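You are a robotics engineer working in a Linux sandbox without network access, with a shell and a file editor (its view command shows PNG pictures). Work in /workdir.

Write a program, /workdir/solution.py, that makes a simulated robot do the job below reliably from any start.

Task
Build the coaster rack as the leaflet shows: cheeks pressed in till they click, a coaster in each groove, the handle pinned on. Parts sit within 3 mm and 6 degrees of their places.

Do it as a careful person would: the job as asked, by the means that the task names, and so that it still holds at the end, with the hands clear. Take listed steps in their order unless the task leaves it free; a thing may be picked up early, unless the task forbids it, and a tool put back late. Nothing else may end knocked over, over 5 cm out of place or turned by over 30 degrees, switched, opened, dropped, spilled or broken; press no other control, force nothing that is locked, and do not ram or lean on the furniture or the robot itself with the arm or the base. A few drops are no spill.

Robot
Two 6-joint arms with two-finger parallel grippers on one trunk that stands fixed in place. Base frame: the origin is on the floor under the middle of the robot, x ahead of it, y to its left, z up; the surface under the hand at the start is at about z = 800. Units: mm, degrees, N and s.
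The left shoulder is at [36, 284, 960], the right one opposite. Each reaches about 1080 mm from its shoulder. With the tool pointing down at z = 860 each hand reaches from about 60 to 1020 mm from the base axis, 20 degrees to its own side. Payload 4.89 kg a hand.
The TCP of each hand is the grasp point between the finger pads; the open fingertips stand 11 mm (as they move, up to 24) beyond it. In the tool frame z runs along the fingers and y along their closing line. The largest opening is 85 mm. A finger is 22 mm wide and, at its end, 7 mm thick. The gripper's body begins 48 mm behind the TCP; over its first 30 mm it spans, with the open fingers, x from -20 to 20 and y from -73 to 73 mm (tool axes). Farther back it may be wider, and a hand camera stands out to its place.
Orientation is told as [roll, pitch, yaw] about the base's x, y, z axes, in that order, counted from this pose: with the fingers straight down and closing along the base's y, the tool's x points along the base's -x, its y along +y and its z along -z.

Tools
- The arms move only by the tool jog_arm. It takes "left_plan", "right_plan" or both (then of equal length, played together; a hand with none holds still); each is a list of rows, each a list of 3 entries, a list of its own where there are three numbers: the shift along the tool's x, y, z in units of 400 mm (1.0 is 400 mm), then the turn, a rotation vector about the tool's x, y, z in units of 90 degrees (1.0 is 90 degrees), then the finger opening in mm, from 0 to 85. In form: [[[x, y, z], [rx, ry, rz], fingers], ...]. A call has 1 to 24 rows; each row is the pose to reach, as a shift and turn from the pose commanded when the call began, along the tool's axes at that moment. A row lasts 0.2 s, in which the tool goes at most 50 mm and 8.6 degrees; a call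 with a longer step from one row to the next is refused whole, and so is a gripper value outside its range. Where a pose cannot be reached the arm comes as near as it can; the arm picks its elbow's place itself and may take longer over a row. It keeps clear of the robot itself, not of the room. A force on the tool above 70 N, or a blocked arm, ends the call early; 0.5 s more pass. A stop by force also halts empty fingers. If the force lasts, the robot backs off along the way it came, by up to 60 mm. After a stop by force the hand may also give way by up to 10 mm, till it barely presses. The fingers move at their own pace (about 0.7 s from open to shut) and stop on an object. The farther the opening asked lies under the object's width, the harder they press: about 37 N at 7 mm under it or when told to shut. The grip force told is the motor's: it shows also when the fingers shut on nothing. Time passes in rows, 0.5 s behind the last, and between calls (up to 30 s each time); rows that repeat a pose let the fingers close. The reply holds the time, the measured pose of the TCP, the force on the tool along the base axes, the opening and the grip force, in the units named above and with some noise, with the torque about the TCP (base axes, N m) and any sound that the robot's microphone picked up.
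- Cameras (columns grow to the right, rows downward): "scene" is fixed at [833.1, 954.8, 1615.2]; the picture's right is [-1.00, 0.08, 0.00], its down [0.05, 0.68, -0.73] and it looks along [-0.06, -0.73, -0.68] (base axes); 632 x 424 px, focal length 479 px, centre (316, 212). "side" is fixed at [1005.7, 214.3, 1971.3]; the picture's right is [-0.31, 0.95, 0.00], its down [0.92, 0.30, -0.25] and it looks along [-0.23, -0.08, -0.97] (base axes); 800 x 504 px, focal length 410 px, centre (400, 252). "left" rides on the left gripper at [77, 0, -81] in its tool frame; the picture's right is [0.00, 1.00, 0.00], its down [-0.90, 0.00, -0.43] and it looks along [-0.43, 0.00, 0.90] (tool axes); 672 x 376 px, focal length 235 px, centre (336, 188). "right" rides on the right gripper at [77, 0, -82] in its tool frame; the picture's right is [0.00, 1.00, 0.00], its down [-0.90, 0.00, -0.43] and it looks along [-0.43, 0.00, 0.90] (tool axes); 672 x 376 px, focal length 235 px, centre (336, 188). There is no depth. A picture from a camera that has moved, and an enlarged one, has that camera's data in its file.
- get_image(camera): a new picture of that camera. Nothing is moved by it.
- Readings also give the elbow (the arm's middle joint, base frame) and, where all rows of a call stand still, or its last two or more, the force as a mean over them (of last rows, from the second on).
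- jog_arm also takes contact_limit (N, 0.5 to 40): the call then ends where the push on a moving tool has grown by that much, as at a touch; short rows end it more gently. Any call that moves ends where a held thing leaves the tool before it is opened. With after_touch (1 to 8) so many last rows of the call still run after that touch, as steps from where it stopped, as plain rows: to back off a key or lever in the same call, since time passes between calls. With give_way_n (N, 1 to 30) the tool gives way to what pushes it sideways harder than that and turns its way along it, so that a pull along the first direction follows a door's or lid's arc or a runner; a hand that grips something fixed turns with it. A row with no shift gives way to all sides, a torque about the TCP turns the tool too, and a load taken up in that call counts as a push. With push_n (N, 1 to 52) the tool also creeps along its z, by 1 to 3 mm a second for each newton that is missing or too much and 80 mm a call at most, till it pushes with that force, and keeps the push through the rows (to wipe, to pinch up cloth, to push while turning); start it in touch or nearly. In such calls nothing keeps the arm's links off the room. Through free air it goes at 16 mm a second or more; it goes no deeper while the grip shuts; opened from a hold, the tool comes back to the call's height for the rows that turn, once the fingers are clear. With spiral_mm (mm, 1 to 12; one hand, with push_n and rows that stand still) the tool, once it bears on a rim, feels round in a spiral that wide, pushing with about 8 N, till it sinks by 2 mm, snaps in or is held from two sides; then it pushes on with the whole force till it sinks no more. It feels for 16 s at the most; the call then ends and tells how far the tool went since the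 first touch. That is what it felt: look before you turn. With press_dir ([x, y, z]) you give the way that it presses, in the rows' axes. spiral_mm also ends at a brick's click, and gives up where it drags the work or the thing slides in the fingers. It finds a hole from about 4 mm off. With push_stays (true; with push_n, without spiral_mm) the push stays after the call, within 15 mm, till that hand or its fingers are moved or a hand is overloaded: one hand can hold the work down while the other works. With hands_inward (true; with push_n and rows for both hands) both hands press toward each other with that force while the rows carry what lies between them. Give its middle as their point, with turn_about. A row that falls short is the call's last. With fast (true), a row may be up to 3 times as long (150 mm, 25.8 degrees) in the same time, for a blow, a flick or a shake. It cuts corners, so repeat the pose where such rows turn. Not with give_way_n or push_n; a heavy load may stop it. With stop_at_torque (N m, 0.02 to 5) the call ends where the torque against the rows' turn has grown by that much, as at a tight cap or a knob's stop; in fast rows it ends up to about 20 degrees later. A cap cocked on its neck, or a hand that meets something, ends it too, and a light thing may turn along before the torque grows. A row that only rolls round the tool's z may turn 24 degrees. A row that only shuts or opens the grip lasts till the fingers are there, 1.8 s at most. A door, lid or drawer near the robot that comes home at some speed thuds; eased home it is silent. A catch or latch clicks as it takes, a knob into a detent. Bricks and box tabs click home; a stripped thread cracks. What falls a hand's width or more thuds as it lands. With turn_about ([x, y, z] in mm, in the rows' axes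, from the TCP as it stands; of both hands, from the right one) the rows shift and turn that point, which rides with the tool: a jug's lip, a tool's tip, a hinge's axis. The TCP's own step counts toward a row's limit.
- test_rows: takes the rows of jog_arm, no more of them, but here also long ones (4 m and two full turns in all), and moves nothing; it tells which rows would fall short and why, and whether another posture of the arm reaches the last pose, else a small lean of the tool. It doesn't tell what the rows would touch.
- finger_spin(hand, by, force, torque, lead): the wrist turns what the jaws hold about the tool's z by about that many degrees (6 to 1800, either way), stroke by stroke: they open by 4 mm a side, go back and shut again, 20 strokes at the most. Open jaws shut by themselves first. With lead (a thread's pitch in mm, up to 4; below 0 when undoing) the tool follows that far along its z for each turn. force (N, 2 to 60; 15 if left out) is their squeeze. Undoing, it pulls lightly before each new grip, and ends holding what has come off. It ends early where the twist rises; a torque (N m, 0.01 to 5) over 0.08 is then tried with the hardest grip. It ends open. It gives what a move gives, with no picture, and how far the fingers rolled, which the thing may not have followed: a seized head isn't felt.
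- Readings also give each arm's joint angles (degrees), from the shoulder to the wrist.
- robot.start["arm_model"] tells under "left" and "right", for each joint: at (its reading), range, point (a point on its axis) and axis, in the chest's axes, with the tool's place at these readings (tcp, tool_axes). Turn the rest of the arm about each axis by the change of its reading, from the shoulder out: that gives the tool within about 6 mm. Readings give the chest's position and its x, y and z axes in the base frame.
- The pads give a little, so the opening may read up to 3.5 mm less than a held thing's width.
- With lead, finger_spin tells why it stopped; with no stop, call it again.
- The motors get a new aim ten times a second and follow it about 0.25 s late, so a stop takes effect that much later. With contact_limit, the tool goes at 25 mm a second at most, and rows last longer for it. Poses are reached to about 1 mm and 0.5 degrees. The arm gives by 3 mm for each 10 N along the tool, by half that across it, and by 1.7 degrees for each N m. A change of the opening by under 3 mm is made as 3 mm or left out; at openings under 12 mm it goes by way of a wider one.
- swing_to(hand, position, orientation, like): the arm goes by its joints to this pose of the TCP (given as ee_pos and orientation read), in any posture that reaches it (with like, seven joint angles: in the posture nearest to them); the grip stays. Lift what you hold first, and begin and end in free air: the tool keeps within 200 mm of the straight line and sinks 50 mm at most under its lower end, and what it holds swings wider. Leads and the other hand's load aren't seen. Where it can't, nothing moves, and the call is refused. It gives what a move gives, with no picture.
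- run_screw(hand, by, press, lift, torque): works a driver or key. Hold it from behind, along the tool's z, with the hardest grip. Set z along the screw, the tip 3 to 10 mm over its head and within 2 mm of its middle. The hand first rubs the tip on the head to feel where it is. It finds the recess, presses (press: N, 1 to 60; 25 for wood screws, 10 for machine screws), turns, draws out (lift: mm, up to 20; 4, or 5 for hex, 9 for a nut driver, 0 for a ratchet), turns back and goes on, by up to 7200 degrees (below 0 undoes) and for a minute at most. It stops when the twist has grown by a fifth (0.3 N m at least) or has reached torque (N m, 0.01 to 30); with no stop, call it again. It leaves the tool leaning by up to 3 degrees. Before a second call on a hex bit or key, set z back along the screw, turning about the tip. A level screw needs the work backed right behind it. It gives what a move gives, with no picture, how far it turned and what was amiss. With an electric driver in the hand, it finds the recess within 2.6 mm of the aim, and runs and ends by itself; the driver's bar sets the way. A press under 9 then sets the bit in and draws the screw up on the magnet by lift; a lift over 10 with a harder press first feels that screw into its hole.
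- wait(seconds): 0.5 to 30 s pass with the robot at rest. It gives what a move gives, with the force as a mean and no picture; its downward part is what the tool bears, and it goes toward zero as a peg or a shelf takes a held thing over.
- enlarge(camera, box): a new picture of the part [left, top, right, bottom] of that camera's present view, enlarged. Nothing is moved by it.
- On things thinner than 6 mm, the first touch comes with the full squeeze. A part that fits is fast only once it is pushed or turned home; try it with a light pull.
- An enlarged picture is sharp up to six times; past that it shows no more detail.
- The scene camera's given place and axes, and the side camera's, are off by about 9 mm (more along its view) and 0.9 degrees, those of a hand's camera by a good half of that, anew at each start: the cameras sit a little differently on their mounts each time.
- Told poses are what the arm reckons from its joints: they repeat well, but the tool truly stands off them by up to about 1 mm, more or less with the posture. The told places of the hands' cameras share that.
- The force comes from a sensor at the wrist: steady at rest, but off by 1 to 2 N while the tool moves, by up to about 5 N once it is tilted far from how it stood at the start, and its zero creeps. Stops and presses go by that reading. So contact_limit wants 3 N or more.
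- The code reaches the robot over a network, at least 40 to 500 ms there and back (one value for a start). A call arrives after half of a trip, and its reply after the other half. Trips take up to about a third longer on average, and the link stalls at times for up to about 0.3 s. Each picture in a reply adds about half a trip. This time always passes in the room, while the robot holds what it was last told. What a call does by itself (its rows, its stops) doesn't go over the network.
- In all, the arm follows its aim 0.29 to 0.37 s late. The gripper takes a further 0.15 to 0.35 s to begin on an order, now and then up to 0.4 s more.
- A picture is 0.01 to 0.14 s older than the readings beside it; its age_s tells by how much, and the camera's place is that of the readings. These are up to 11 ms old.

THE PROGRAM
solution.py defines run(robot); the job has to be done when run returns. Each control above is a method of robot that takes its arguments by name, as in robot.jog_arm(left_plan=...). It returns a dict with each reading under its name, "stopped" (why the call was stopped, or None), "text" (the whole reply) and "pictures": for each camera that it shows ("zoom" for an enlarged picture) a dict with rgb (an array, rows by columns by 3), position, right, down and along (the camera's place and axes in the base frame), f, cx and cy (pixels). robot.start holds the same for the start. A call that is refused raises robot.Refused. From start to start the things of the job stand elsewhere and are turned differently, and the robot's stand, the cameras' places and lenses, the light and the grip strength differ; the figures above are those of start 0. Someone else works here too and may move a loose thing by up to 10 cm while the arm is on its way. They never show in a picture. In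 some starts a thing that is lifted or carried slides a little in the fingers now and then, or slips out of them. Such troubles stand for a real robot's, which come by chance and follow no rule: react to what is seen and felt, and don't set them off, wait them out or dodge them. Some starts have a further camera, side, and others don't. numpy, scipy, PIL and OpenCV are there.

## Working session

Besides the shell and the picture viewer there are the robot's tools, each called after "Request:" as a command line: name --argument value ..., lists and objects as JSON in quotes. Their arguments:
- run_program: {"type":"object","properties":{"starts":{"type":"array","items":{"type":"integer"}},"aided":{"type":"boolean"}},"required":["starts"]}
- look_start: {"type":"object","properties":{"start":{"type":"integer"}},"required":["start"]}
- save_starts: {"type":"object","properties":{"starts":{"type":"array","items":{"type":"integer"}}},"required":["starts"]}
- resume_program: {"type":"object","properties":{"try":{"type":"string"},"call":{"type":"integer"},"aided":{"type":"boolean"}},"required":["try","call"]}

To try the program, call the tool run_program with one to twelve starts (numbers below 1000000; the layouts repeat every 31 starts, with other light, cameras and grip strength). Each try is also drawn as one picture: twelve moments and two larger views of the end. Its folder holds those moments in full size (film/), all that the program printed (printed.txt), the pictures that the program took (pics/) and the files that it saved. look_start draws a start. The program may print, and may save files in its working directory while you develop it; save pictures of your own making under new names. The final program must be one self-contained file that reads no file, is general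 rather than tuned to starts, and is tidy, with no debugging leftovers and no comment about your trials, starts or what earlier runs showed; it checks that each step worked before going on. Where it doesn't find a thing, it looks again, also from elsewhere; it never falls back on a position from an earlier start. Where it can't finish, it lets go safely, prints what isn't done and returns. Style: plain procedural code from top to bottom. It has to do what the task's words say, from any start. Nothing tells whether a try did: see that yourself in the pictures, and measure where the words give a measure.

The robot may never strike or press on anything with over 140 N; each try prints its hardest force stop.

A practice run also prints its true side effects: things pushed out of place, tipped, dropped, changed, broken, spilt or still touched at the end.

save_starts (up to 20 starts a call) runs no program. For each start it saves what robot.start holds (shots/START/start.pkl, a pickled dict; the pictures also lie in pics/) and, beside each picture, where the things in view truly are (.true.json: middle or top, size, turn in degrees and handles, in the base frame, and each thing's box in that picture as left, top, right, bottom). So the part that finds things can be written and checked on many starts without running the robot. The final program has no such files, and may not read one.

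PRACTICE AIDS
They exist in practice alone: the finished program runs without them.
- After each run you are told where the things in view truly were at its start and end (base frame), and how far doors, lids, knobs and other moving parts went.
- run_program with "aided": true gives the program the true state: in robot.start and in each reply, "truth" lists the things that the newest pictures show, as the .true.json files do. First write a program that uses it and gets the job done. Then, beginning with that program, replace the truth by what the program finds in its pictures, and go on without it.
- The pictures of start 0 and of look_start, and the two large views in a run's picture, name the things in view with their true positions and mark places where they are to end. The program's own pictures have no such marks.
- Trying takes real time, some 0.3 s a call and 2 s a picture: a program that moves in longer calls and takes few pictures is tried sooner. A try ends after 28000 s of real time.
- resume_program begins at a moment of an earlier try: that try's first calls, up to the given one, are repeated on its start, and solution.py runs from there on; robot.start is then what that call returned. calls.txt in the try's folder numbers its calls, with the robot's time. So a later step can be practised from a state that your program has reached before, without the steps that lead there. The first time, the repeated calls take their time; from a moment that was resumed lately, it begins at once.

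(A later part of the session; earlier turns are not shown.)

```bash
cd /workdir; cat src/a_* src/b_* src/f_*
```

```text
import functools
import itertools
from types import SimpleNamespace

import cv2
import numpy as np
from scipy.ndimage import maximum_filter1d
from scipy.optimize import least_squares
from scipy.sparse import coo_matrix
from scipy.sparse.csgraph import dijkstra
from scipy.spatial.transform import Rotation


class Stuck(Exception):
    """The job cannot go on."""


# ---------------------------------------------------------------- frames

def frame(x=0, y=0, z=0, yaw=0, pitch=0, roll=0):
    pose = np.eye(4)
    pose[:3, :3] = Rotation.from_euler('xyz', [roll, pitch, yaw], degrees=True).as_matrix()
    pose[:3, 3] = x, y, z
    return pose


def twist(six):
    """The pose of a shift (mm) and a rotation vector (degrees)."""
    pose = np.eye(4)
    pose[:3, :3] = cv2.Rodrigues(np.radians(np.asarray(six[3:], float)))[0]
    pose[:3, 3] = six[:3]
    return pose


def untwist(pose):
    return np.r_[pose[:3, 3], Rotation.from_matrix(pose[:3, :3]).as_rotvec(degrees=True)]


def place(pose, points):
    return np.asarray(points, float) @ pose[:3, :3].T + pose[:3, 3]


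def shifted(pose, shift):
    return frame(*shift) @ pose


def gap(a, b):
    """Distance and angle between two poses."""
    six = untwist(inv(a) @ b)
    return norm(six[:3]), norm(six[3:])


inv, norm = np.linalg.inv, np.linalg.norm
DOWN = frame(pitch=180)
UP = np.array([0., 0., 1.])
NOTHING = np.zeros((0, 4, 4))


# ---------------------------------------------------------------- the arms

def measured(job, side=None):
    side = side or job.side
    roll, pitch, yaw = job.reading[side + '_orientation']
    return inv(job.origin) @ frame(*job.reading[side + '_ee_pos'], yaw, pitch, roll) @ DOWN


def arm_chain(job, joints):
    """The tool's pose and each joint's point and axis at these joint angles."""
    model, pose, points, axes = job.arm, inv(job.origin) @ job.chest, [], []
    for point, axis, turn in zip(np.array(model['point']), np.array(model['axis']), joints - model['at']):
        points.append(place(pose, point))
        axes.append(pose[:3, :3] @ axis)
        pose = pose @ twist([*point, *(axis * turn)]) @ twist([*-point, 0, 0, 0])
    tool = np.eye(4)
    tool[:3, :3], tool[:3, 3] = np.transpose(model['tool_axes']), model['tcp']
    return pose @ tool, np.array(points), np.array(axes)


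def solve_joints(job, pose, leeway=0):
    """Joint angles for a tool pose in the arm's present posture, its elbow neither straight nor folded; or None."""
    joints = np.array(job.reading[job.side + '_joint angles'], float)
    for _ in range(25):
        tool, points, axes = arm_chain(job, joints)
        miss = np.r_[pose[:3, 3] - tool[:3, 3],
                     200 * Rotation.from_matrix(pose[:3, :3] @ tool[:3, :3].T).as_rotvec()]
        if norm(miss) < 1:
            joints[6] = (joints[6] + 180) % 360 - 180
            low, high = np.transpose(job.arm['range'])
            margin = np.minimum(3 - leeway, high - low)
            within = np.all((joints >= low + margin) & (joints <= high - margin))
            return joints if within and 18 - 3.5 * leeway < joints[3] < 150 + 1.5 * leeway else None
        slopes = np.c_[np.cross(axes, tool[:3, 3] - points), 200 * axes].T
        change = np.degrees(np.linalg.solve(slopes.T @ slopes + 50 * np.eye(7), slopes.T @ miss))
        joints += np.clip(change, -STRIDE, STRIDE)
    return None


STRIDE = np.array([20, 12, 0, 15, 20, 20, 90])


def between(start, end, step):
    """Evenly spaced poses on the straight way from start to end."""
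    six = untwist(inv(start) @ end)
    count = int(max(1, np.ceil(norm(six[:3]) / step), np.ceil(norm(six[3:]) / 8)))
    return [start @ twist(six * k / count) for k in range(1, count + 1)]


def rows_to(start, poses, opening):
    sixes = [untwist(inv(start) @ pose) for pose in poses]
    return [[(six[:3] / 400).tolist(), (six[3:] / 90).tolist(), float(opening)] for six in sixes]


def jog(job, way, opening=None, step=35, hold=2, free=False, side=None, **options):
    """Moves the tool through the poses of way; tells whether it got to the end.

    Rows count from the commanded pose, so that pose is kept in job.aim. With
    free, the way ends in free air and the aim is drawn toward the reading.
    """
    side = side or job.side
    if opening is not None:
        job.opening[side] = opening
    poses = [job.aim[side]]
    for pose in way:
        poses += between(poses[-1], pose, step)
    poses = poses[1:] + poses[-1:] * hold
    while poses:
        start = job.aim[side]
        count = min(len(poses), 24 if len(poses) <= 24 else 21)
        while gap(start, poses[count - 1])[1] > 150:
            count -= 1
        batch, poses = poses[:count], poses[count:]
        job.reading = job.robot.jog_arm(**{side + '_plan': rows_to(start, batch, job.opening[side])}, **options)
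        job.heard += str(job.reading.get('heard') or '')
        now = measured(job, side)
        note(job, 'stop', str(job.reading['stopped'])[:70].replace('the force on the tool changed by as much as was asked', 'touch').replace('(left hand)', ''), job.reading[side + '_wrist_force']) if job.reading['stopped'] else 0  #DEV
        note(job, 'short', [v for k, v in job.reading.items() if 'out of reach' in k], job.reading['left_joint angles']) if any('out of reach' in key for key in job.reading) else 0  #DEV
        if 'left the tool' in (job.reading['stopped'] or ''):
            job.aim[side] = now
            return False
        if job.reading['stopped']:
            line = [fine for a, b in zip([start] + batch, batch) for fine in [a] + between(a, b, .25)]
            job.aim[side] = min(line, key=lambda pose: norm(pose[:3, 3] - now[:3, 3]))
            return False
        if any('out of reach' in key for key in job.reading):
            job.aim[side] = now
            return False
        job.aim[side] = batch[-1]
    if free:
        error = untwist(inv(job.aim[side]) @ now)
        share = 1 if norm(error[:3]) > 1.3 or norm(error[3:]) > .7 else .4
        job.aim[side] = job.aim[side] @ twist(share * error)
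    return True


def set_fingers(job, opening):
    jog(job, [job.aim[job.side]], opening, hold=1)
    return job.reading[job.side + '_gripper_width']


def swing(job, start, end):
    """The poses that the tool passes when its joints go evenly from start to end, with their angles; or None."""
    first, last = solve_joints(job, start, 5), solve_joints(job, end, 3)
    if first is None or last is None:
        return None
    count = int(max(abs(last - first).max() / 8, gap(start, end)[0] / 30)) + 1
    angles = np.linspace(first, last, count + 1)[1:]
    return [arm_chain(job, joints)[0] for joints in angles[:-1]] + [end], angles


def lifted(pose, height):
    return shifted(pose, UP * max(0, height - pose[2, 3]))


def shoulder(job):
    return place(inv(job.origin) @ job.chest, job.arm['point'][0])


def raised(job, pose, height):
    """The pose lifted to the height, and leaning as far as the arm's reach asks."""
    high = lifted(pose, height)
    axis = np.cross(UP, shoulder(job) - pose[:3, 3])
    for lean in (0, 5, -5, 10, -10, 16, -16, 24, 32):
        leaning = high @ twist([0, 0, 0, *high[:3, :3].T @ axis * lean / norm(axis)])
        if solve_joints(job, leaning, 0 if lean else 1) is not None:
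            return leaning
    return high


# ---------------------------------------------------------------- the kinds of parts

@functools.cache
def hand_cloud(*openings):
    return np.concatenate([cloud(hand_boxes(opening), 7) for opening in openings] + [cloud(WRIST, 11)])


def make_kind(holds, **facts):
    """holds are rows of the fingertips' place in the part, the hand's heading and tilt, its opening and a cost."""
    floor = cloud(facts['shape'].boxes, 99)[:, 2].min()
    holds = [SimpleNamespace(pose=frame(*tips, heading, tilt) @ frame(z=finger_reach(facts['width'])) @ DOWN,
                             opening=opening, cost=cost, jut=max(0, floor - tips[2]))
             for tips, heading, tilt, opening, cost in holds]
    return SimpleNamespace(holds=holds, cloud=cloud(facts['shape'].boxes, 4), **facts)


def plate_marks(tint, half, heights):
    return np.concatenate([marks_at(tint, .7, (-3, 3), np.linspace(-half, half, 7), heights),
                           marks_at(tint, -.3, (0,), (-half - 16, half + 16), heights)])


# twins: turns that leave the part the same.  gives: degrees it may be left to roll as the fingers close.
# leans: pitches and rolls it may rest at.  bite: the least overlap of the pads.  base: the patch it stands on.
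# way and lead: in which direction it goes home, and from how far.  sideways: the axes across that direction.
CHEEK_KIND = make_kind(
    name='cheek', shape=CHEEK, width=12, twins=[frame(), frame(yaw=180)], askew=([0], [0]), leans=([0], [0]),
    holds=[((0, 0, 36), 90, tilt, 26, -tilt / 4) for tilt in (0, -8, -16)],
    marks=plate_marks(PINE, 20, (40, 75, 110)), bite=14, footprint=(10, 20), base=(10, 20), perch=9, fall=0, plain=99, stands=True, stretch=3, way=-UP, lead=21, sideways=np.eye(3)[[0, 1]])
COASTER_KIND = make_kind(
    name='coaster', shape=COASTER, width=12, askew=([0], [0]), leans=([0], [0]),
    twins=[frame(yaw=yaw, roll=roll) for yaw in (0, 180) for roll in (0, 90, 180, 270)],
    holds=[((0, y, 47.5 - depth), 90, tilt, opening, (33 - depth) / 3 + abs(y) / 20 + abs(tilt) / 12 + 2 * (20 - opening))
           for y in (0, 16, -16, -30, -37) for depth in (33, 28, 23, 18) for tilt in (0, 8, -8, -14, -20, -27)
           for opening in (20, 16.5)],
    marks=plate_marks(OILED, 40, (30, 60, 90)), bite=12, footprint=(9, 48), base=(9, 24), perch=9, fall=0, plain=99, stands=True, stretch=4, way=-UP, lead=22, sideways=np.eye(3)[[0, 1]] * [1, .3, 1])
HANDLE_KIND = make_kind(
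    name='handle', shape=HANDLE, width=44, askew=([3, 9, 15, 21, 27], [0]), leans=(range(-12, 13, 2), range(-36, 37, 3)),
    twins=[frame(yaw=yaw, roll=roll) for yaw in (0, 180) for roll in (0, 180)],
    holds=[((x, 0, z), heading, tilt, opening, abs(x) / (20 if (x > 0) == (heading > 0) else 10)
            + .7 * max(0, z + 3) + (z + 11) / 6 + abs(tilt) / 10 + (55 - opening) / 3)
           for x in (0, -20, 20, -38, 38, -55, 55, -72, 72) for z in (-3, -1, 1, -5.5, -8, -11) for heading in (0, 180)
           for tilt in (0, -14, 14) for opening in (55, 50)],
    marks=np.concatenate([marks_at(PINE, .7, range(-90, 91, 10), (-15, -5, 5, 15), (20,)),
                          marks_at(PINE, -.15, range(-90, 91, 10), (-32, 32), (20,)),
                          marks_at(PINE, -.15, (-104, 104), (-15, -5, 5, 15), (20,))]),
    bite=3.5, footprint=(95, 22), base=(7, 12), perch=23, fall=16, plain=3.5, stands=False, stretch=20, way=-UP, lead=42, sideways=np.eye(3)[[0, 1]])
PIN_KIND = make_kind(
    name='pin', shape=PIN, width=16, askew=([10, 25, 45], [0, -18, 18, -36, 36]), leans=(range(-11, 28, 2), range(-45, 45, 9)),
    twins=[frame(roll=roll) for roll in (0, 90, 180, 270)],
    holds=[((-5, 0, z), heading, tilt, opening, (z + 4) / 2 + (180 - heading) / 120 + abs(tilt) / 12 + (30 - opening) / 5)
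           for z in (-4, -2, 0, 2, 3.5) for heading in (180, 0) for tilt in range(-50, 51, 10) for opening in (30, 23)],
    marks=np.concatenate([marks_at(WALNUT, .35, (-5, 0, 5), (-6, -2, 2, 6), (13,)),
                          marks_at(WALNUT, .35, range(10, 39, 3), (-1.5, 1.5), (13,)),
                          marks_at(WALNUT, -.15, range(15, 44, 4), (-9, 9), (13,)),
                          marks_at(WALNUT, -.075, (-6, 0, 6), (-15, 15), (13,)),
                          marks_at(WALNUT, -.075, (-15, 52), (-5, 0, 5), (13,))]),
    bite=3.5, footprint=(50, 16), base=(50, 16), perch=9, fall=5, plain=1.6, stands=False, stretch=20, way=np.array([1., 0, 0]), lead=43, sideways=np.eye(3)[[2, 1]] * 1.3)


def make_parts():
    """The parts in the leaflet's order, each with where it is delivered and where it may go."""
    holes = [frame(102.5, -28, 145.4, 180), frame(-102.5, -28, 145.4)]
    rows = ([(CHEEK_KIND, home, [frame(x, -28, 90)]) for home, x in zip(CHEEK_HOMES, (-79, 79))]
            + [(COASTER_KIND, home, [frame(x, -28, 64.5)]) for home, x in zip(COASTER_HOMES, (45, -45, 15, -15))]
            + [(HANDLE_KIND, None, [frame(0, -28, 135)]), (PIN_KIND, None, holes), (PIN_KIND, None, holes)])
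    return [SimpleNamespace(kind=kind, pose=pose, goals=goals, step=step, sure=pose is not None, done=False,
                            goal=None, clicked=False)
            for step, (kind, pose, goals) in enumerate(rows)]
```

```bash
cd /workdir; cat src/g_* src/h_*
```

```text
# ---------------------------------------------------------------- room to move

# To be kept clear of: the leaflet's stand at one end of the board, and the tray, press and post behind it.
SURROUNDINGS = np.array(
    [box(-620, -319, y, 440, 0, 1.73 * (y + 125)) for y in range(-123, 30, 3)]
    + [box(-319, -53, 159, 440, 0, 46), box(-620, 700, 295, 440, 0, 220), box(135, 200, 146, 440, 0, 9),
       box(168, 199, 149, 440, 0, 40), box(260, 360, 156, 440, 0, 8), box(238, 376, 166, 440, 0, 48),
       box(140, 250, 186, 440, 0, 215), box(135, 700, 200, 440, 0, 220), box(374, 700, 165, 440, 0, 250),
       box(422, 700, 115, 440, 0, 700), box(438, 700, 78, 440, 0, 700)])
MAP_CORNER, MAP_SIZE = np.array([-620, -440]), np.array([1320, 880])
BALL = 52 * np.array([place(frame(yaw=yaw, pitch=pitch), -UP) for yaw in range(0, 360, 45) for pitch in (15, 50, 90)])


def other_boxes(job, part=None, step=0):
    """The boxes of the foot and of all parts but this one, as they stand now or will stand at a later step."""
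    boxes = [FOOT_HOME @ FOOT.boxes]
    for other in job.parts:
        pose = other.pose
        if other.step < step and not other.done and other.kind is not PIN_KIND:
            pose = other.goals[0]
        if other is not part and pose is not None:
            boxes.append(pose @ other.kind.shape.boxes)
    return np.concatenate(boxes)


def make_room(*boxes):
    """Height maps of the workplace with these boxes, in millimetre cells, widened by several margins."""
    heights = np.zeros(MAP_SIZE[::-1], np.float32)
    for corners in sorted((place(cube, CORNERS) for cube in np.concatenate([SURROUNDINGS, FIXTURES, *boxes])),
                          key=lambda corners: corners[:, 2].max()):
        outline = cv2.convexHull(np.round(corners[:, :2] - MAP_CORNER).astype(np.int32))
        cv2.fillConvexPoly(heights, outline, corners[:, 2].max())
    return {margin: cv2.dilate(heights, cv2.getStructuringElement(cv2.MORPH_ELLIPSE, (2 * margin + 1,) * 2))
            for margin in (0, 1, 3, 6, 12)}


def heights_at(heights, points):
    cells = np.clip(np.round(points[..., :2] - MAP_CORNER).astype(int), 0, MAP_SIZE - 1)
    return heights[cells[..., 1], cells[..., 0]]


def sunk(heights, points):
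    """By how much the points would have to rise to be above the heights."""
    return (heights_at(heights, points) - points[..., 2]).max(-1)


def crowding(room, points):
    """What it costs to have the points there: nothing in the open, without limit where they touch."""
    cost = 0
    for margin, tighter in ((12, .7), (6, 2), (3, 5), (1, np.inf)):
        if sunk(room[margin], points) < -1.5:
            break
        cost = tighter
    return cost


def arm_cloud(job, joints):
    """Points under the forearm and the wrist."""
    tool, points, _ = arm_chain(job, joints)
    spine = [*points[3:6], place(tool, [0, 0, -242]), place(tool, [0, 0, -190])]
    centres = np.concatenate([np.linspace(a, b, int(norm(b - a) / 30) + 2) for a, b in zip(spine, spine[1:])])
    return (centres[:, None] + BALL).reshape(-1, 3)


def reachable(job, room, tool, rise=50, leeway=0):
    """Whether the arm has room and reach for this pose and for one above it."""
    for pose in (tool, shifted(tool, UP * rise)):
        joints = solve_joints(job, pose, leeway)
        if joints is None or sunk(room[6], arm_cloud(job, joints)) > leeway:
            return False
    return True


def travel(job, pose, opening=None):
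    """Takes the empty hand up, over whatever is in its way and down to the pose."""
    room, start = make_room(other_boxes(job)), job.aim[job.side]
    hand = hand_cloud(job.opening[job.side], opening or job.opening[job.side])
    for margin in (12, 3):
        height = 200 if gap(start, pose)[0] > 40 else 0
        while height < 450:
            first, last = (raised(job, end, height) if end[2, 3] < height else end for end in (start, pose))
            way = swing(job, first, last)
            if way is None:
                break
            lack = max(sunk(room[margin], np.concatenate([place(tool, hand), arm_cloud(job, joints)]))
                       for tool, joints in zip(*way))
            if lack < -12:
                if start[2, 3] < height and not jog(job, [first], hold=0):
                    return False
                return jog(job, way[0] + [pose], opening, free=True)
            height = max(height, min(start[2, 3], pose[2, 3])) + lack + 18
    return False


def seats(kind, pose, loosely):
    """The poses that count as this one with the part's top up; loosely, also those a little askew, with their costs."""
    for twin in (pose @ turn for turn in kind.twins):
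        roll = np.degrees(np.arcsin(np.clip(twin[2, 1], -1, 1)))
        if twin[2, 2] > .6:
            for give, yaw in itertools.product(*kind.askew) if loosely else [(kind.askew[0][0], 0)]:
                ease = np.clip(roll, -give, give)
                if give == kind.askew[0][0] or abs(roll) > give - 4:
                    yield twin @ frame(roll=-ease, yaw=yaw), (abs(ease) + abs(yaw)) / 8 + abs(roll - ease) / 20


def bite(kind, grip):
    """How far the pads reach down the part's two sides, at the least."""
    points = place(grip, kind.cloud)
    points = points[abs(points[:, 0]) < 11]
    points = points[points[:, 2] < finger_reach(kind.width) + 4]
    if not len(points):
        return 0
    sides = [points[side * points[:, 1] > (side * points[:, 1]).max() - .7, 2].min() for side in (-1, 1)]
    return finger_reach(kind.width) - max(sides)


def plan_hold(job, kind, pose, room, goals=(), dearest=np.inf, like=None):
    """The best way to take a part that lies at the pose, such that it can be let go at one of the goals; or None.

    Without goals the part is only to be moved aside, and the fingers may sit askew on it.
    With like, they are to close the same way as those of that pose.
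    """
    options, ends, holds = [], {}, [hold for hold in kind.holds if hold.cost < dearest]
    for (seat, seat_cost), (number, hold) in itertools.product(seats(kind, pose, not goals), enumerate(holds)):
        tool = seat @ hold.pose
        if like is not None and tool[:3, 1] @ like[:3, 1] < .9:
            continue
        cost = hold.cost + seat_cost + crowding(room, place(tool, hand_cloud(hold.opening, kind.width)))
        if not goals:
            options.append((cost + hold.jut / 2, tool, hold, None))
        for which, goal in enumerate(goals if cost < np.inf else ()):
            if (number, which) not in ends:
                ends[number, which] = crowding(room, place(goal @ hold.pose, hand_cloud(kind.width + 4)))
            options.append((cost + ends[number, which] + sum(np.divide(gap(seat, goal), (600, 150))), tool, hold, goal))
    for cost, tool, hold, goal in sorted((option for option in options if option[0] < np.inf), key=lambda option: option[0]):
        grip = inv(hold.pose) if goals else inv(tool) @ pose
        if (bite(kind, grip) >= kind.bite and reachable(job, room, tool, 50 if goals else 22)
                and (not goals or suits(job, kind, room, goal, grip))):
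            return SimpleNamespace(cost=cost, tool=tool, opening=hold.opening, grip=grip, goal=goal)
    return None


def led_up(kind, goal):
    """Where a part waits before it goes home."""
    return goal @ frame(*-kind.way * kind.lead)


def suits(job, kind, room, goal, grip, leeway=0):
    """Whether a part that is held so can be brought to the goal and let go there."""
    tool = goal @ inv(grip)
    return (sunk(room[0], place(tool, hand_cloud(kind.width + 4))) < 0 and reachable(job, room, tool, 50, leeway)
            and reachable(job, room, led_up(kind, goal) @ inv(grip), 15, leeway))


def resting(kind, ground, pose, leans=None):
    """The pose that a part at this place and heading comes to rest in."""
    yaw = np.degrees(np.arctan2(pose[1, 0], pose[0, 0]))
    poses = [frame(*pose[:2, 3], 0, yaw, pitch, roll) for pitch, roll in itertools.product(*leans or kind.leans)]
    poses = [shifted(pose, UP * sunk(ground, place(pose, kind.cloud))) for pose in poses]
    return min(poses, key=lambda pose: place(pose, kind.cloud.mean(0))[2])


# ---------------------------------------------------------------- looking for things

def corners_of(kind, pose):
    return np.concatenate([place(pose @ cube, CORNERS) for cube in kind.shape.boxes])


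def snap(job, points=None, margin=0):
    """A picture from the working hand; with points, enlarged on them and a margin (mm) round them."""
    if points is None:
        reply = job.robot.get_image(camera=job.side)
    else:
        seen = place(inv(measured(job) @ job.mount @ job.lens), (points[:, None] + margin * CORNERS).reshape(-1, 3))
        spots, size = pixels(job.wide, seen), np.array(job.wide.rgb.shape[1::-1])
        low, high = np.clip(spots.min(0), 0, size), np.clip(spots.max(0), 0, size)
        half = size / 2 * np.clip(((high - low) / size).max(), 1 / 5, 1)
        middle = np.clip((low + high) / 2, half, size - half)
        reply = job.robot.enlarge(camera=job.side, box=[int(edge) for edge in (*middle - half, *middle + half)])
    view = make_view(reply['pictures'][job.side if points is None else 'zoom'])
    view.hand = view.camera @ inv(job.mount) @ hand_boxes(job.reading[job.side + '_gripper_width'])
    job.reading = dict(job.reading, truth=reply.get('truth'), t=reply.get('t', job.reading['t']))  #DEV
    keep(job, view)  #DEV
    return view


def go_over(job, target, distance, heading=90, leans=(0, -10, -20, -30, 12)):
    """Takes the hand's camera to where it sees the target from about this far, clear of the fingers."""
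    room = make_room(other_boxes(job))
    for lean in leans:
        pose = frame(*target, heading, lean) @ DOWN @ frame(.122 * distance - 77, 0, 81 - .993 * distance)
        if not crowding(room, place(pose, hand_cloud(85))) and reachable(job, room, pose, 0) and travel(job, pose):
            return True
    return False


def move_origin(job, pose):
    """From now on, poses count from this place and heading."""
    pose = frame(*pose[:3, 3], np.degrees(np.arctan2(pose[1, 0], pose[0, 0])))
    job.origin = job.origin @ pose
    job.aim = {side: inv(pose) @ aim for side, aim in job.aim.items()}


def kit_guesses(job, cameras):
    """Where the kit may be, in the base frame, by new pictures of these cameras; the likeliest first."""
    guesses = []
    for camera in cameras:
        view = make_view(job.robot.get_image(camera=camera)['pictures'][camera])
        guesses += sweep(job, [view], KIT_MARKS, inv(job.origin) @ frame(550, 100, BENCH_HEIGHT), (550, 800), 8,
                         range(-180, 180, 5), count=2, apart=120)
    note(job, 'guesses', [(untwist(job.origin @ pose)[[0, 1, 5]].round(), round(score, 2)) for pose, score in guesses])  #DEV
    return [job.origin @ pose for pose, score in sorted(guesses, key=lambda guess: -guess[1]) if score > .15]


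def find_kit(job):
    """Puts the origin on the kit's board, as a look from above it shows it."""
    fixed = [camera for camera in ('scene', 'side') if camera in job.robot.start['pictures']]
    for cameras in (fixed, [job.side] + fixed):
        for guess in kit_guesses(job, cameras):
            move_origin(job, inv(job.origin) @ guess)
            if go_over(job, (20, -30, 10), 420):
                (pose, score), = sweep(job, [snap(job)], KIT_MARKS, np.eye(4), (180, 180), 3, range(-18, 19, 2))
                note(job, 'kit', untwist(pose), score)  #DEV
                if score > .5:
                    return move_origin(job, pose)
    raise Stuck('the kit was not found')


def survey(job, places=((-170, -10), (40, -10), (180, -10), (320, -10))):
    return [snap(job) for x, y in places if go_over(job, (x, y, 10), 350)]


def calibrate(job):
    """Fixes the board's place and the camera's seat on the hand from views all round the kit; returns those views."""
    views = survey(job)
    for heading, leans, distance in ((180, (-25, -12), 300), (90, (0, -10, 10), 290), (0, (-25, -12), 300)):
        if go_over(job, (0, -28, 29), distance, heading, leans):
            views += [snap(job), snap(job, place(FOOT_HOME @ FOOT.boxes[0], CORNERS), 30)]
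    starts = [frame(x, y) for x, y in ((0, 0), (5, 0), (-5, 0), (10, 6), (-10, -6), (-10, 6), (10, -6), (18, 0), (-18, 0))]
    sightings = []
    for view in views:
        pose, support = best_fit(job, [view], KIT, starts, [12, 12, 12, .7, .7, 2], (14, 8, 6, 4, 3, 2, 1.5, 1),
                                 FIXTURES, FOOT_HOME, enough=.8)
        note(job, 'sighting', untwist(pose), support)  #DEV
        if support > .6:
            points = edge_points(job, view, KIT, pose, FIXTURES)[0]
            points = points[::len(points) // 40 + 1]
            sightings.append((view, points, pixels(view, place(inv(eye(job, view)) @ pose, points))))
    play, lens_play = np.array([12, 12, 8, .03, .03, 2]), np.array([5, 5, 5, .7, .7, .7])

    def misses(change):
        board, lens = twist(change[:6] * play), twist(change[6:] * lens_play)
        return np.concatenate([(pixels(view, place(inv(eye(job, view) @ lens) @ board, points)) - spots).ravel()
                               * 250 / view.f for view, points, spots in sightings] + [change])

    change = least_squares(misses, np.zeros(12), loss='soft_l1').x
    job.lens = job.lens @ twist(change[6:] * lens_play)
    pose, support = fit(job, views, KIT, twist(change[:6] * play), play, (2, 1.5, 1, 1), FIXTURES, lens_play=lens_play)
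    move_origin(job, pose)
    note(job, 'calibrated', untwist(pose), support, untwist(job.lens), len(views))  #DEV
    if support < .5:
        raise Stuck('the kit does not look as the leaflet shows it')
    return views


def colour_places(job, part, views, centre, half):
    """Places round centre where the views show something of the part's colour and outline."""
    found = sweep(job, views, part.kind.marks, centre, half, 2, range(0, 360, 6), other_boxes(job, part), count=2)
    note(job, 'colours', part.kind.name, [(untwist(pose)[[0, 1, 5]].round(), round(score, 2)) for pose, score in found])  #DEV
    return [pose for pose, score in found if score > .25]


def spot(job, part, views):
    """Rough poses of the part anywhere on the free stretch of the bench."""
    ground = make_room(other_boxes(job, part))[0]
    return [resting(part.kind, ground, pose) for pose in colour_places(job, part, views, frame(40, 5), (356, 146))]


def look_closely(job, part):
    """Measures the part's pose from two sides, if it is at or near where it is thought to be."""
    kind, views, blockers = part.kind, [], np.concatenate([FIXTURES, other_boxes(job, part)])
    top = place(part.pose, kind.cloud[::7]) + UP * 2
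    middle = top.mean(0) * [1, 1, 0] + UP * max(10, top[:, 2].mean() - 30)
    shifts = [np.array([x, y, 0]) for y in (-20, -70, 30) for x in (50, -50, 0, 100, -100)]
    shifts.sort(key=lambda shift: round(5 * hidden(top, middle + shift + UP * 290, blockers[len(FIXTURES):]).mean()))
    taken = []
    for shift in shifts:
        if len(views) < 2 and all(norm(shift - other) > 85 for other in taken) and go_over(job, middle + shift, 290):
            taken.append(shift)
            views.append(snap(job, corners_of(kind, part.pose), 28))
    if len(views) < 2:
        return False
    ground, starts = make_room(other_boxes(job, part))[0], [part.pose]
    for near in colour_places(job, part, views, frame(*part.pose[:2, 3]), (40, 40))[:1]:
        for x, y in ((0, 0), (0, 3), (0, -3), (4, 0), (-4, 0)):
            starts += [resting(kind, ground, near @ frame(x, y))]
        starts += [resting(kind, ground, near, ([pitch], [roll])) for pitch in kind.leans[0][::3] for roll in kind.leans[1][::2]]
    pose, support = best_fit(job, views, kind.shape, starts, [6, 6, 6, 12, 8, 8], (4, 3, 2, 1.5, 1, .7), blockers, enough=.85)
    note(job, 'closely', kind.name, told(job, part, pose), round(support, 2))  #DEV
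    if support > .5:
        part.pose, part.sure = pose, True
    return part.sure


def locate(job, part):
    """Finds a part whose pose is in doubt: where it was, else anywhere on the bench, from two sets of viewpoints."""
    if part.pose is not None and look_closely(job, part):
        return
    for places in (((-170, -10), (40, -10), (180, -10), (320, -10)), ((300, 70), (110, 80), (-120, 70), (-60, -90), (240, -90))):
        part.pose = None
        for part.pose in spot(job, part, survey(job, places)):
            if look_closely(job, part):
                return
    part.pose = None
    raise Stuck(f'a {part.kind.name} was not found')
```

```bash
cd /workdir; cat src/i_*
```

```text
# ---------------------------------------------------------------- carrying

LANE, CLEARANCE = 4, 10


def lane_heights(heights, points, xs, ys):
    """For each place of the grid, the least height at which the points, set there, are over the heights."""
    points = points[np.argsort(points[:, 2])]
    cells, lowest = np.unique(2 * np.round(points[:, :2] / 2).astype(int), axis=0, return_index=True)
    need = np.full((len(ys), len(xs)), -np.inf, np.float32)
    for (i, j), z in zip(cells + np.round([xs[0], ys[0]]).astype(int) - MAP_CORNER, points[lowest, 2].tolist()):
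        np.maximum(need, heights[j::LANE, i::LANE][:len(ys), :len(xs)] - z, out=need)
    return need


def cheapest_ways(need, toll, source):
    """The cost of the way from the source to each place of the grid, and the place before it on that way."""
    index = np.arange(need.size).reshape(need.shape)
    pairs = ((index[:, :-1], index[:, 1:]), (index[:-1], index[1:]), (index[:-1, :-1], index[1:, 1:]), (index[:-1, 1:], index[1:, :-1]))
    a, b = (np.concatenate([pair[end].ravel() for pair in pairs]) for end in (0, 1))
    length = LANE * np.hypot(*np.subtract(np.divmod(a, need.shape[1]), np.divmod(b, need.shape[1])))
    cost = length * (toll.flat[a] + toll.flat[b]) / 2 + 2 * abs(need.flat[a] - need.flat[b])
    return dijkstra(coo_matrix((cost, (a, b)), (need.size,) * 2), False, source, True)


def low_way(job, part, target):
    """Poses that take the held part to the target along the lowest lanes, so that it has not far to fall."""
    kind, start, room = part.kind, job.aim[job.side] @ job.grip, make_room(other_boxes(job, part))
    tools = swing(job, job.aim[job.side], target @ inv(job.grip))
    if tools is None:
        return None
    turns = [shifted(pose, -pose[:3, 3]) for pose in [start] + [tool @ job.grip for tool in tools[0]]]
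    if gap(turns[0], turns[-1])[1] < 10:
        turns = [turns[0], turns[-1]]
    angle = sum(gap(a, b)[1] for a, b in zip(turns, turns[1:]))
    body = np.concatenate([kind.cloud, place(inv(job.grip), hand_cloud(kind.width))])
    xs = np.arange(-330 + target[0, 3] % LANE - 2, 400, LANE)
    ys = np.arange(-152 + target[1, 3] % LANE, 152, LANE)
    x, y = np.meshgrid(xs, ys)
    stages = []
    for group in (turns[:1], turns, turns[-1:]):
        points = np.concatenate([place(turn, body) for turn in group])
        need, wide = (lane_heights(room[margin], points, xs, ys) for margin in (3, 12))
        over = need + CLEARANCE + job.headroom
        wrists = [place(turn @ inv(job.grip), [0, 0, -242]) - shoulder(job) for turn in group]
        spans = np.array([norm(np.dstack([x, y, over]) + wrist, axis=2) for wrist in wrists])
        brink = sum(np.maximum(0, excess) for excess in (-85 - y, y - 110, x - 350, spans.max(0) - 875))
        beyond = np.maximum(0, np.maximum(330 - spans.min(0), spans.max(0) - 905))
        stages.append((over, 1 + (need + wide + 2 * points[:, 2].min()) / 20 + brink / 6 + 5 * beyond))
    (first, first_toll), (turning, turning_toll), (last, last_toll) = stages
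    ends = [np.hypot(x - pose[0, 3], y - pose[1, 3]).argmin() for pose in (start, target)]
    (there, before), (back, after) = cheapest_ways(first, first_toll, ends[0]), cheapest_ways(last, last_toll, ends[1])
    pivot = np.argmin(there + back + (angle * turning_toll + 4 * turning - 2 * first - 2 * last).ravel())
    out, home = [pivot], [pivot]
    while out[0] != ends[0]:
        out.insert(0, before[out[0]])
    while home[-1] != ends[1]:
        home.append(after[home[-1]])
    cells = out + [pivot] * len(turns) + home
    heights = maximum_filter1d(np.r_[first.flat[out], turning.flat[[pivot] * len(turns)], last.flat[home]], 7)
    attitudes = turns[:1] * len(out) + turns + turns[-1:] * len(home)
    way = [shifted(turn, (x.flat[cell], y.flat[cell], z)) for turn, cell, z in zip(attitudes, cells, heights)]
    return [lifted(start, heights[0])] + way[2:-2] + [lifted(target, heights[-1]), target]


def strain(job):
    """The torque on the tool and the fingers' opening, each in units of what shows a snag."""
    return np.r_[np.divide(job.reading[job.side + '_wrist_torque'], .12), job.reading[job.side + '_gripper_width'] / .9]


def carry(job, part, target):
    """Takes the held part to the target in short stretches, and backs off from anything it snags on."""
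    way = low_way(job, part, target)
    if way is None:
        return False
    note(job, 'way', part.kind.name, [pose[:3, 3].round().astype(int).tolist() for pose in way[::14] + way[-1:]])  #DEV
    tools, low = [way[0] @ inv(job.grip)], -part.kind.cloud[:, 2].min() + 60
    if not jog(job, tools, step=8, hold=0):
        measure_grip(job, part)
        return False
    for pose in way[1:]:
        tools += between(tools[-1], pose @ inv(job.grip), 6)
    for high, group in itertools.groupby(tools[1:], key=lambda tool: (tool @ job.grip)[2, 3] > low):
        group, count = list(group), 20 if high else part.kind.stretch
        for first in range(0, len(group), count):
            start, before, stretch = job.aim[job.side], strain(job), group[first:first + count]
            ended = jog(job, stretch, hold=0) if high else jog(job, stretch, hold=0, contact_limit=4.5)
            if not ended or (norm(strain(job) - before) > 1 and has_shifted(job, part)):
                note(job, 'SNAG', ended, strain(job) - before, (job.aim['left'] @ job.grip)[:3, 3])  #DEV
                if holding(job, part):
                    jog(job, between(job.aim[job.side], start, 4)[:4], step=6)
                if job.held and not ended and not has_shifted(job, part):
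                    job.headroom = (job.headroom + 12) % 36
                return False
    return True


def has_shifted(job, part):
    """Whether a look shows the part to have slid in the fingers, or out of them."""
    grip = job.grip
    return measure_grip(job, part) is None or job.grip is not grip


def holding(job, part):
    return job.reading[job.side + '_gripper_width'] > part.kind.width - 5


def measure_grip(job, part, also=np.zeros((0, 3))):
    """Looks how the part sits in the fingers. Returns the picture and that pose, or None if the part is gone."""
    kind, tool = part.kind, measured(job)
    pose, pads = tool @ job.grip, tool @ frame(z=finger_reach(kind.width) - 6)
    if not holding(job, part):
        part.pose, job.held = resting(kind, make_room(other_boxes(job, part))[0], pose), None
        note(job, 'LOST', kind.name, told(job, part, pose))  #DEV
        return None
    view, blockers = snap(job, np.concatenate([corners_of(kind, pose), also]), 8), other_boxes(job, part)
    if hidden(place(pose, kind.cloud[::9]), eye(job, view)[:3, 3], blockers).mean() > .25:
        return view, job.grip
    likely = [pose] + [square for square in [squared(pose, pads)] if gap(square, pose)[1] > 3]
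    starts = [pads @ frame(0, y, z, pitch=pitch) @ inv(pads) @ start
              for z in (0, 2.5) for y in (0, 1.5, -1.5) for pitch in (0, 1, -1) for start in likely]
    seen, support = best_fit(job, [view], kind.shape, starts, [1.2, 1.5, 1.2, .8, 1, .4], (2, 1.2, .8, .6), blockers, pads, .87)
    note(job, 'grip', kind.name, untwist(inv(pads) @ seen @ inv(pose) @ pads), round(support, 2), told(job, part, seen))  #DEV
    if support < .75:
        starts = [shifted(pads @ frame(x, pitch=pitch) @ inv(pads) @ start, -UP * drop)
                  for x in (0, -4, 4) for drop in np.arange(-4, bite(kind, job.grip), 4) for start in likely
                  for pitch in (0, -2, 2, -4, 4, -6.5, 6.5, -9, 9, -12, 12, -16, 16, -21, 21, -27, 27)]
        slid, better = best_fit(job, [view], kind.shape, starts, [4, 1, 4, 2, 3, .4], (2.5, 2, 1.5, 1, .7), blockers, pads, .85)
        note(job, 'slid?', untwist(inv(pads) @ slid @ inv(pose) @ pads), round(better, 2), told(job, part, slid))  #DEV
        if better > support + .11:
            seen, support = slid, better
    if support < .6:
        return view, job.grip
    distance, angle = gap(seen, pose)
    if distance > 3.2 or angle > 2.2:
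        job.grip = inv(tool) @ seen
    if support > .8 and len(likely) == 1:
        between_pads = inv(pads) @ seen
        normal = between_pads[:3, abs(between_pads[1, :3]).argmax()]
        job.skew += (normal @ between_pads[:3, 3] / normal[1] - job.skew) / 2
    return view, inv(tool) @ seen


def squared(pose, pads):
    """The pose turned about the pads till a face of the part lies flat on them."""
    axes = (inv(pads) @ pose)[:3, :3]
    normal = axes[:, abs(axes[1]).argmax()]
    turn = np.cross(normal * np.sign(normal[1]), [0, 1, 0])
    return pads @ twist([0, 0, 0, *np.degrees(turn / np.sinc(np.arcsin(norm(turn)) / np.pi))]) @ inv(pads) @ pose


def let_go(job, part):
    """Opens the fingers a little and lifts them off the part."""
    part.pose, part.sure, job.held = measured(job) @ job.grip, False, None
    set_fingers(job, max(part.kind.width, job.reading[job.side + '_gripper_width']) + 4.5)
    start = job.aim[job.side]
    jog(job, [shifted(start, UP * 25), raised(job, start, start[2, 3] + 55)], step=15, free=True)


def steady_spots(kind):
    """All places (x, y, z, heading) on the bench, the board and its fixtures that would bear the part."""
    (length, width), spots = kind.footprint, []
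    under = np.array([(x, y, 0) for x in np.linspace(-length, length, length + 1) for y in np.linspace(-width, width, 9)])
    corners = [np.all(under[:, :2] * signs >= kind.base, axis=1) for signs in itertools.product((1, -1), repeat=2)]
    middles, bare = np.array(list(itertools.product(range(-270, 351, 10), range(-80, 121, 5), [0]))), make_room()[0]
    for yaw in range(0, 360, 90):
        heights = heights_at(bare, middles[:, None] + place(frame(yaw=yaw), under))
        tops = heights.max(1)
        steady = np.all([heights[:, corner].max(1) == tops for corner in corners], axis=0) & (tops <= kind.perch)
        spots += [(x, y, top, yaw) for (x, y, _), top in zip(middles[steady], tops[steady])]
    return spots


def free_spot(job, part, here, grip):
    """A place near here for the part, held so, and how to take it from there at its turn; or None.

    lift is how far over that place the part is to be let go, as the fingertips stand out below it.
    """
    kind = part.kind
    now, later = make_room(other_boxes(job, part)), make_room(other_boxes(job, part, part.step))
    ground = {margin: np.maximum(now[margin], later[margin]) for margin in now}
    rest, hand = resting(kind, 0 * now[0], np.eye(4)), hand_cloud(kind.width + 8)
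    heading = np.degrees(np.arctan2(here[1, 0], here[0, 0]))
    spots = sorted((np.hypot(x - here[0, 3], y - here[1, 3]) / 60 + np.hypot(x, y + 28) / 200
                    + abs((yaw - heading + 180) % 360 - 180) / 45, x, y, z, yaw) for x, y, z, yaw in steady_spots(kind))
    best, limit = None, np.inf
    for cost, *spot in itertools.takewhile(lambda spot: spot[0] < limit, spots):
        pose = frame(*spot) @ rest
        cost += crowding(ground, place(pose, kind.cloud[::5] + UP * 2))
        if cost >= limit:
            continue
        lift = max(0, sunk(now[1], place(pose @ inv(grip), hand)))
        tool = shifted(pose @ inv(grip), UP * (lift + 3))
        cost += lift / 3 + crowding(now, place(tool, hand))
        if cost < limit and lift <= kind.fall and reachable(job, now, tool):
            plan = plan_hold(job, kind, pose, later, free_goals(job, part), kind.plain, tool if kind.stands else None)
            if plan and (best is None or cost + plan.cost < best.cost):
                best = SimpleNamespace(cost=cost + plan.cost, pose=pose, plan=plan, lift=lift)
                limit = cost + min(2, plan.cost - 3)
    note(job, 'spot', kind.name, best and (round(best.cost, 1), untwist(best.pose), round(best.lift, 1)))  #DEV
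    return best


def put_aside(job, part):
    """Sets the held part down on a free spot, else where it was. One that stands on edge is taken anew at once."""
    spot = free_spot(job, part, job.aim[job.side] @ job.grip, job.grip) or SimpleNamespace(pose=part.pose, plan=None, lift=0)
    if not carry(job, part, shifted(spot.pose, UP * (spot.lift + CLEARANCE))):
        return
    set_down(job, CLEARANCE + 6)
    if spot.plan is None or not part.kind.stands:
        let_go(job, part)
        part.pose = spot.pose
        return
    pose = shifted(measured(job) @ job.grip, UP * (spot.pose - measured(job) @ job.grip)[2, 3])
    set_fingers(job, part.kind.width + 7)
    jog(job, [pose @ inv(spot.pose) @ spot.plan.tool @ frame(y=-job.skew)], step=4, contact_limit=5)
    set_fingers(job, 0)
    job.grip, part.pose, part.goal = inv(measured(job)) @ pose, pose, spot.plan.goal
    jog(job, [shifted(job.aim[job.side], UP * CLEARANCE)], step=5)
    measure_grip(job, part)


def set_down(job, depth):
    """Lowers the held part till it bears on something."""
    if not jog(job, [shifted(job.aim[job.side], -UP * depth)], step=2.5, hold=0, contact_limit=4):
        jog(job, [shifted(job.aim[job.side], UP * .8)])


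def free_goals(job, part):
    return [goal for goal in part.goals if not any(other.done and gap(other.pose, goal)[0] < 10 for other in job.parts)]
```

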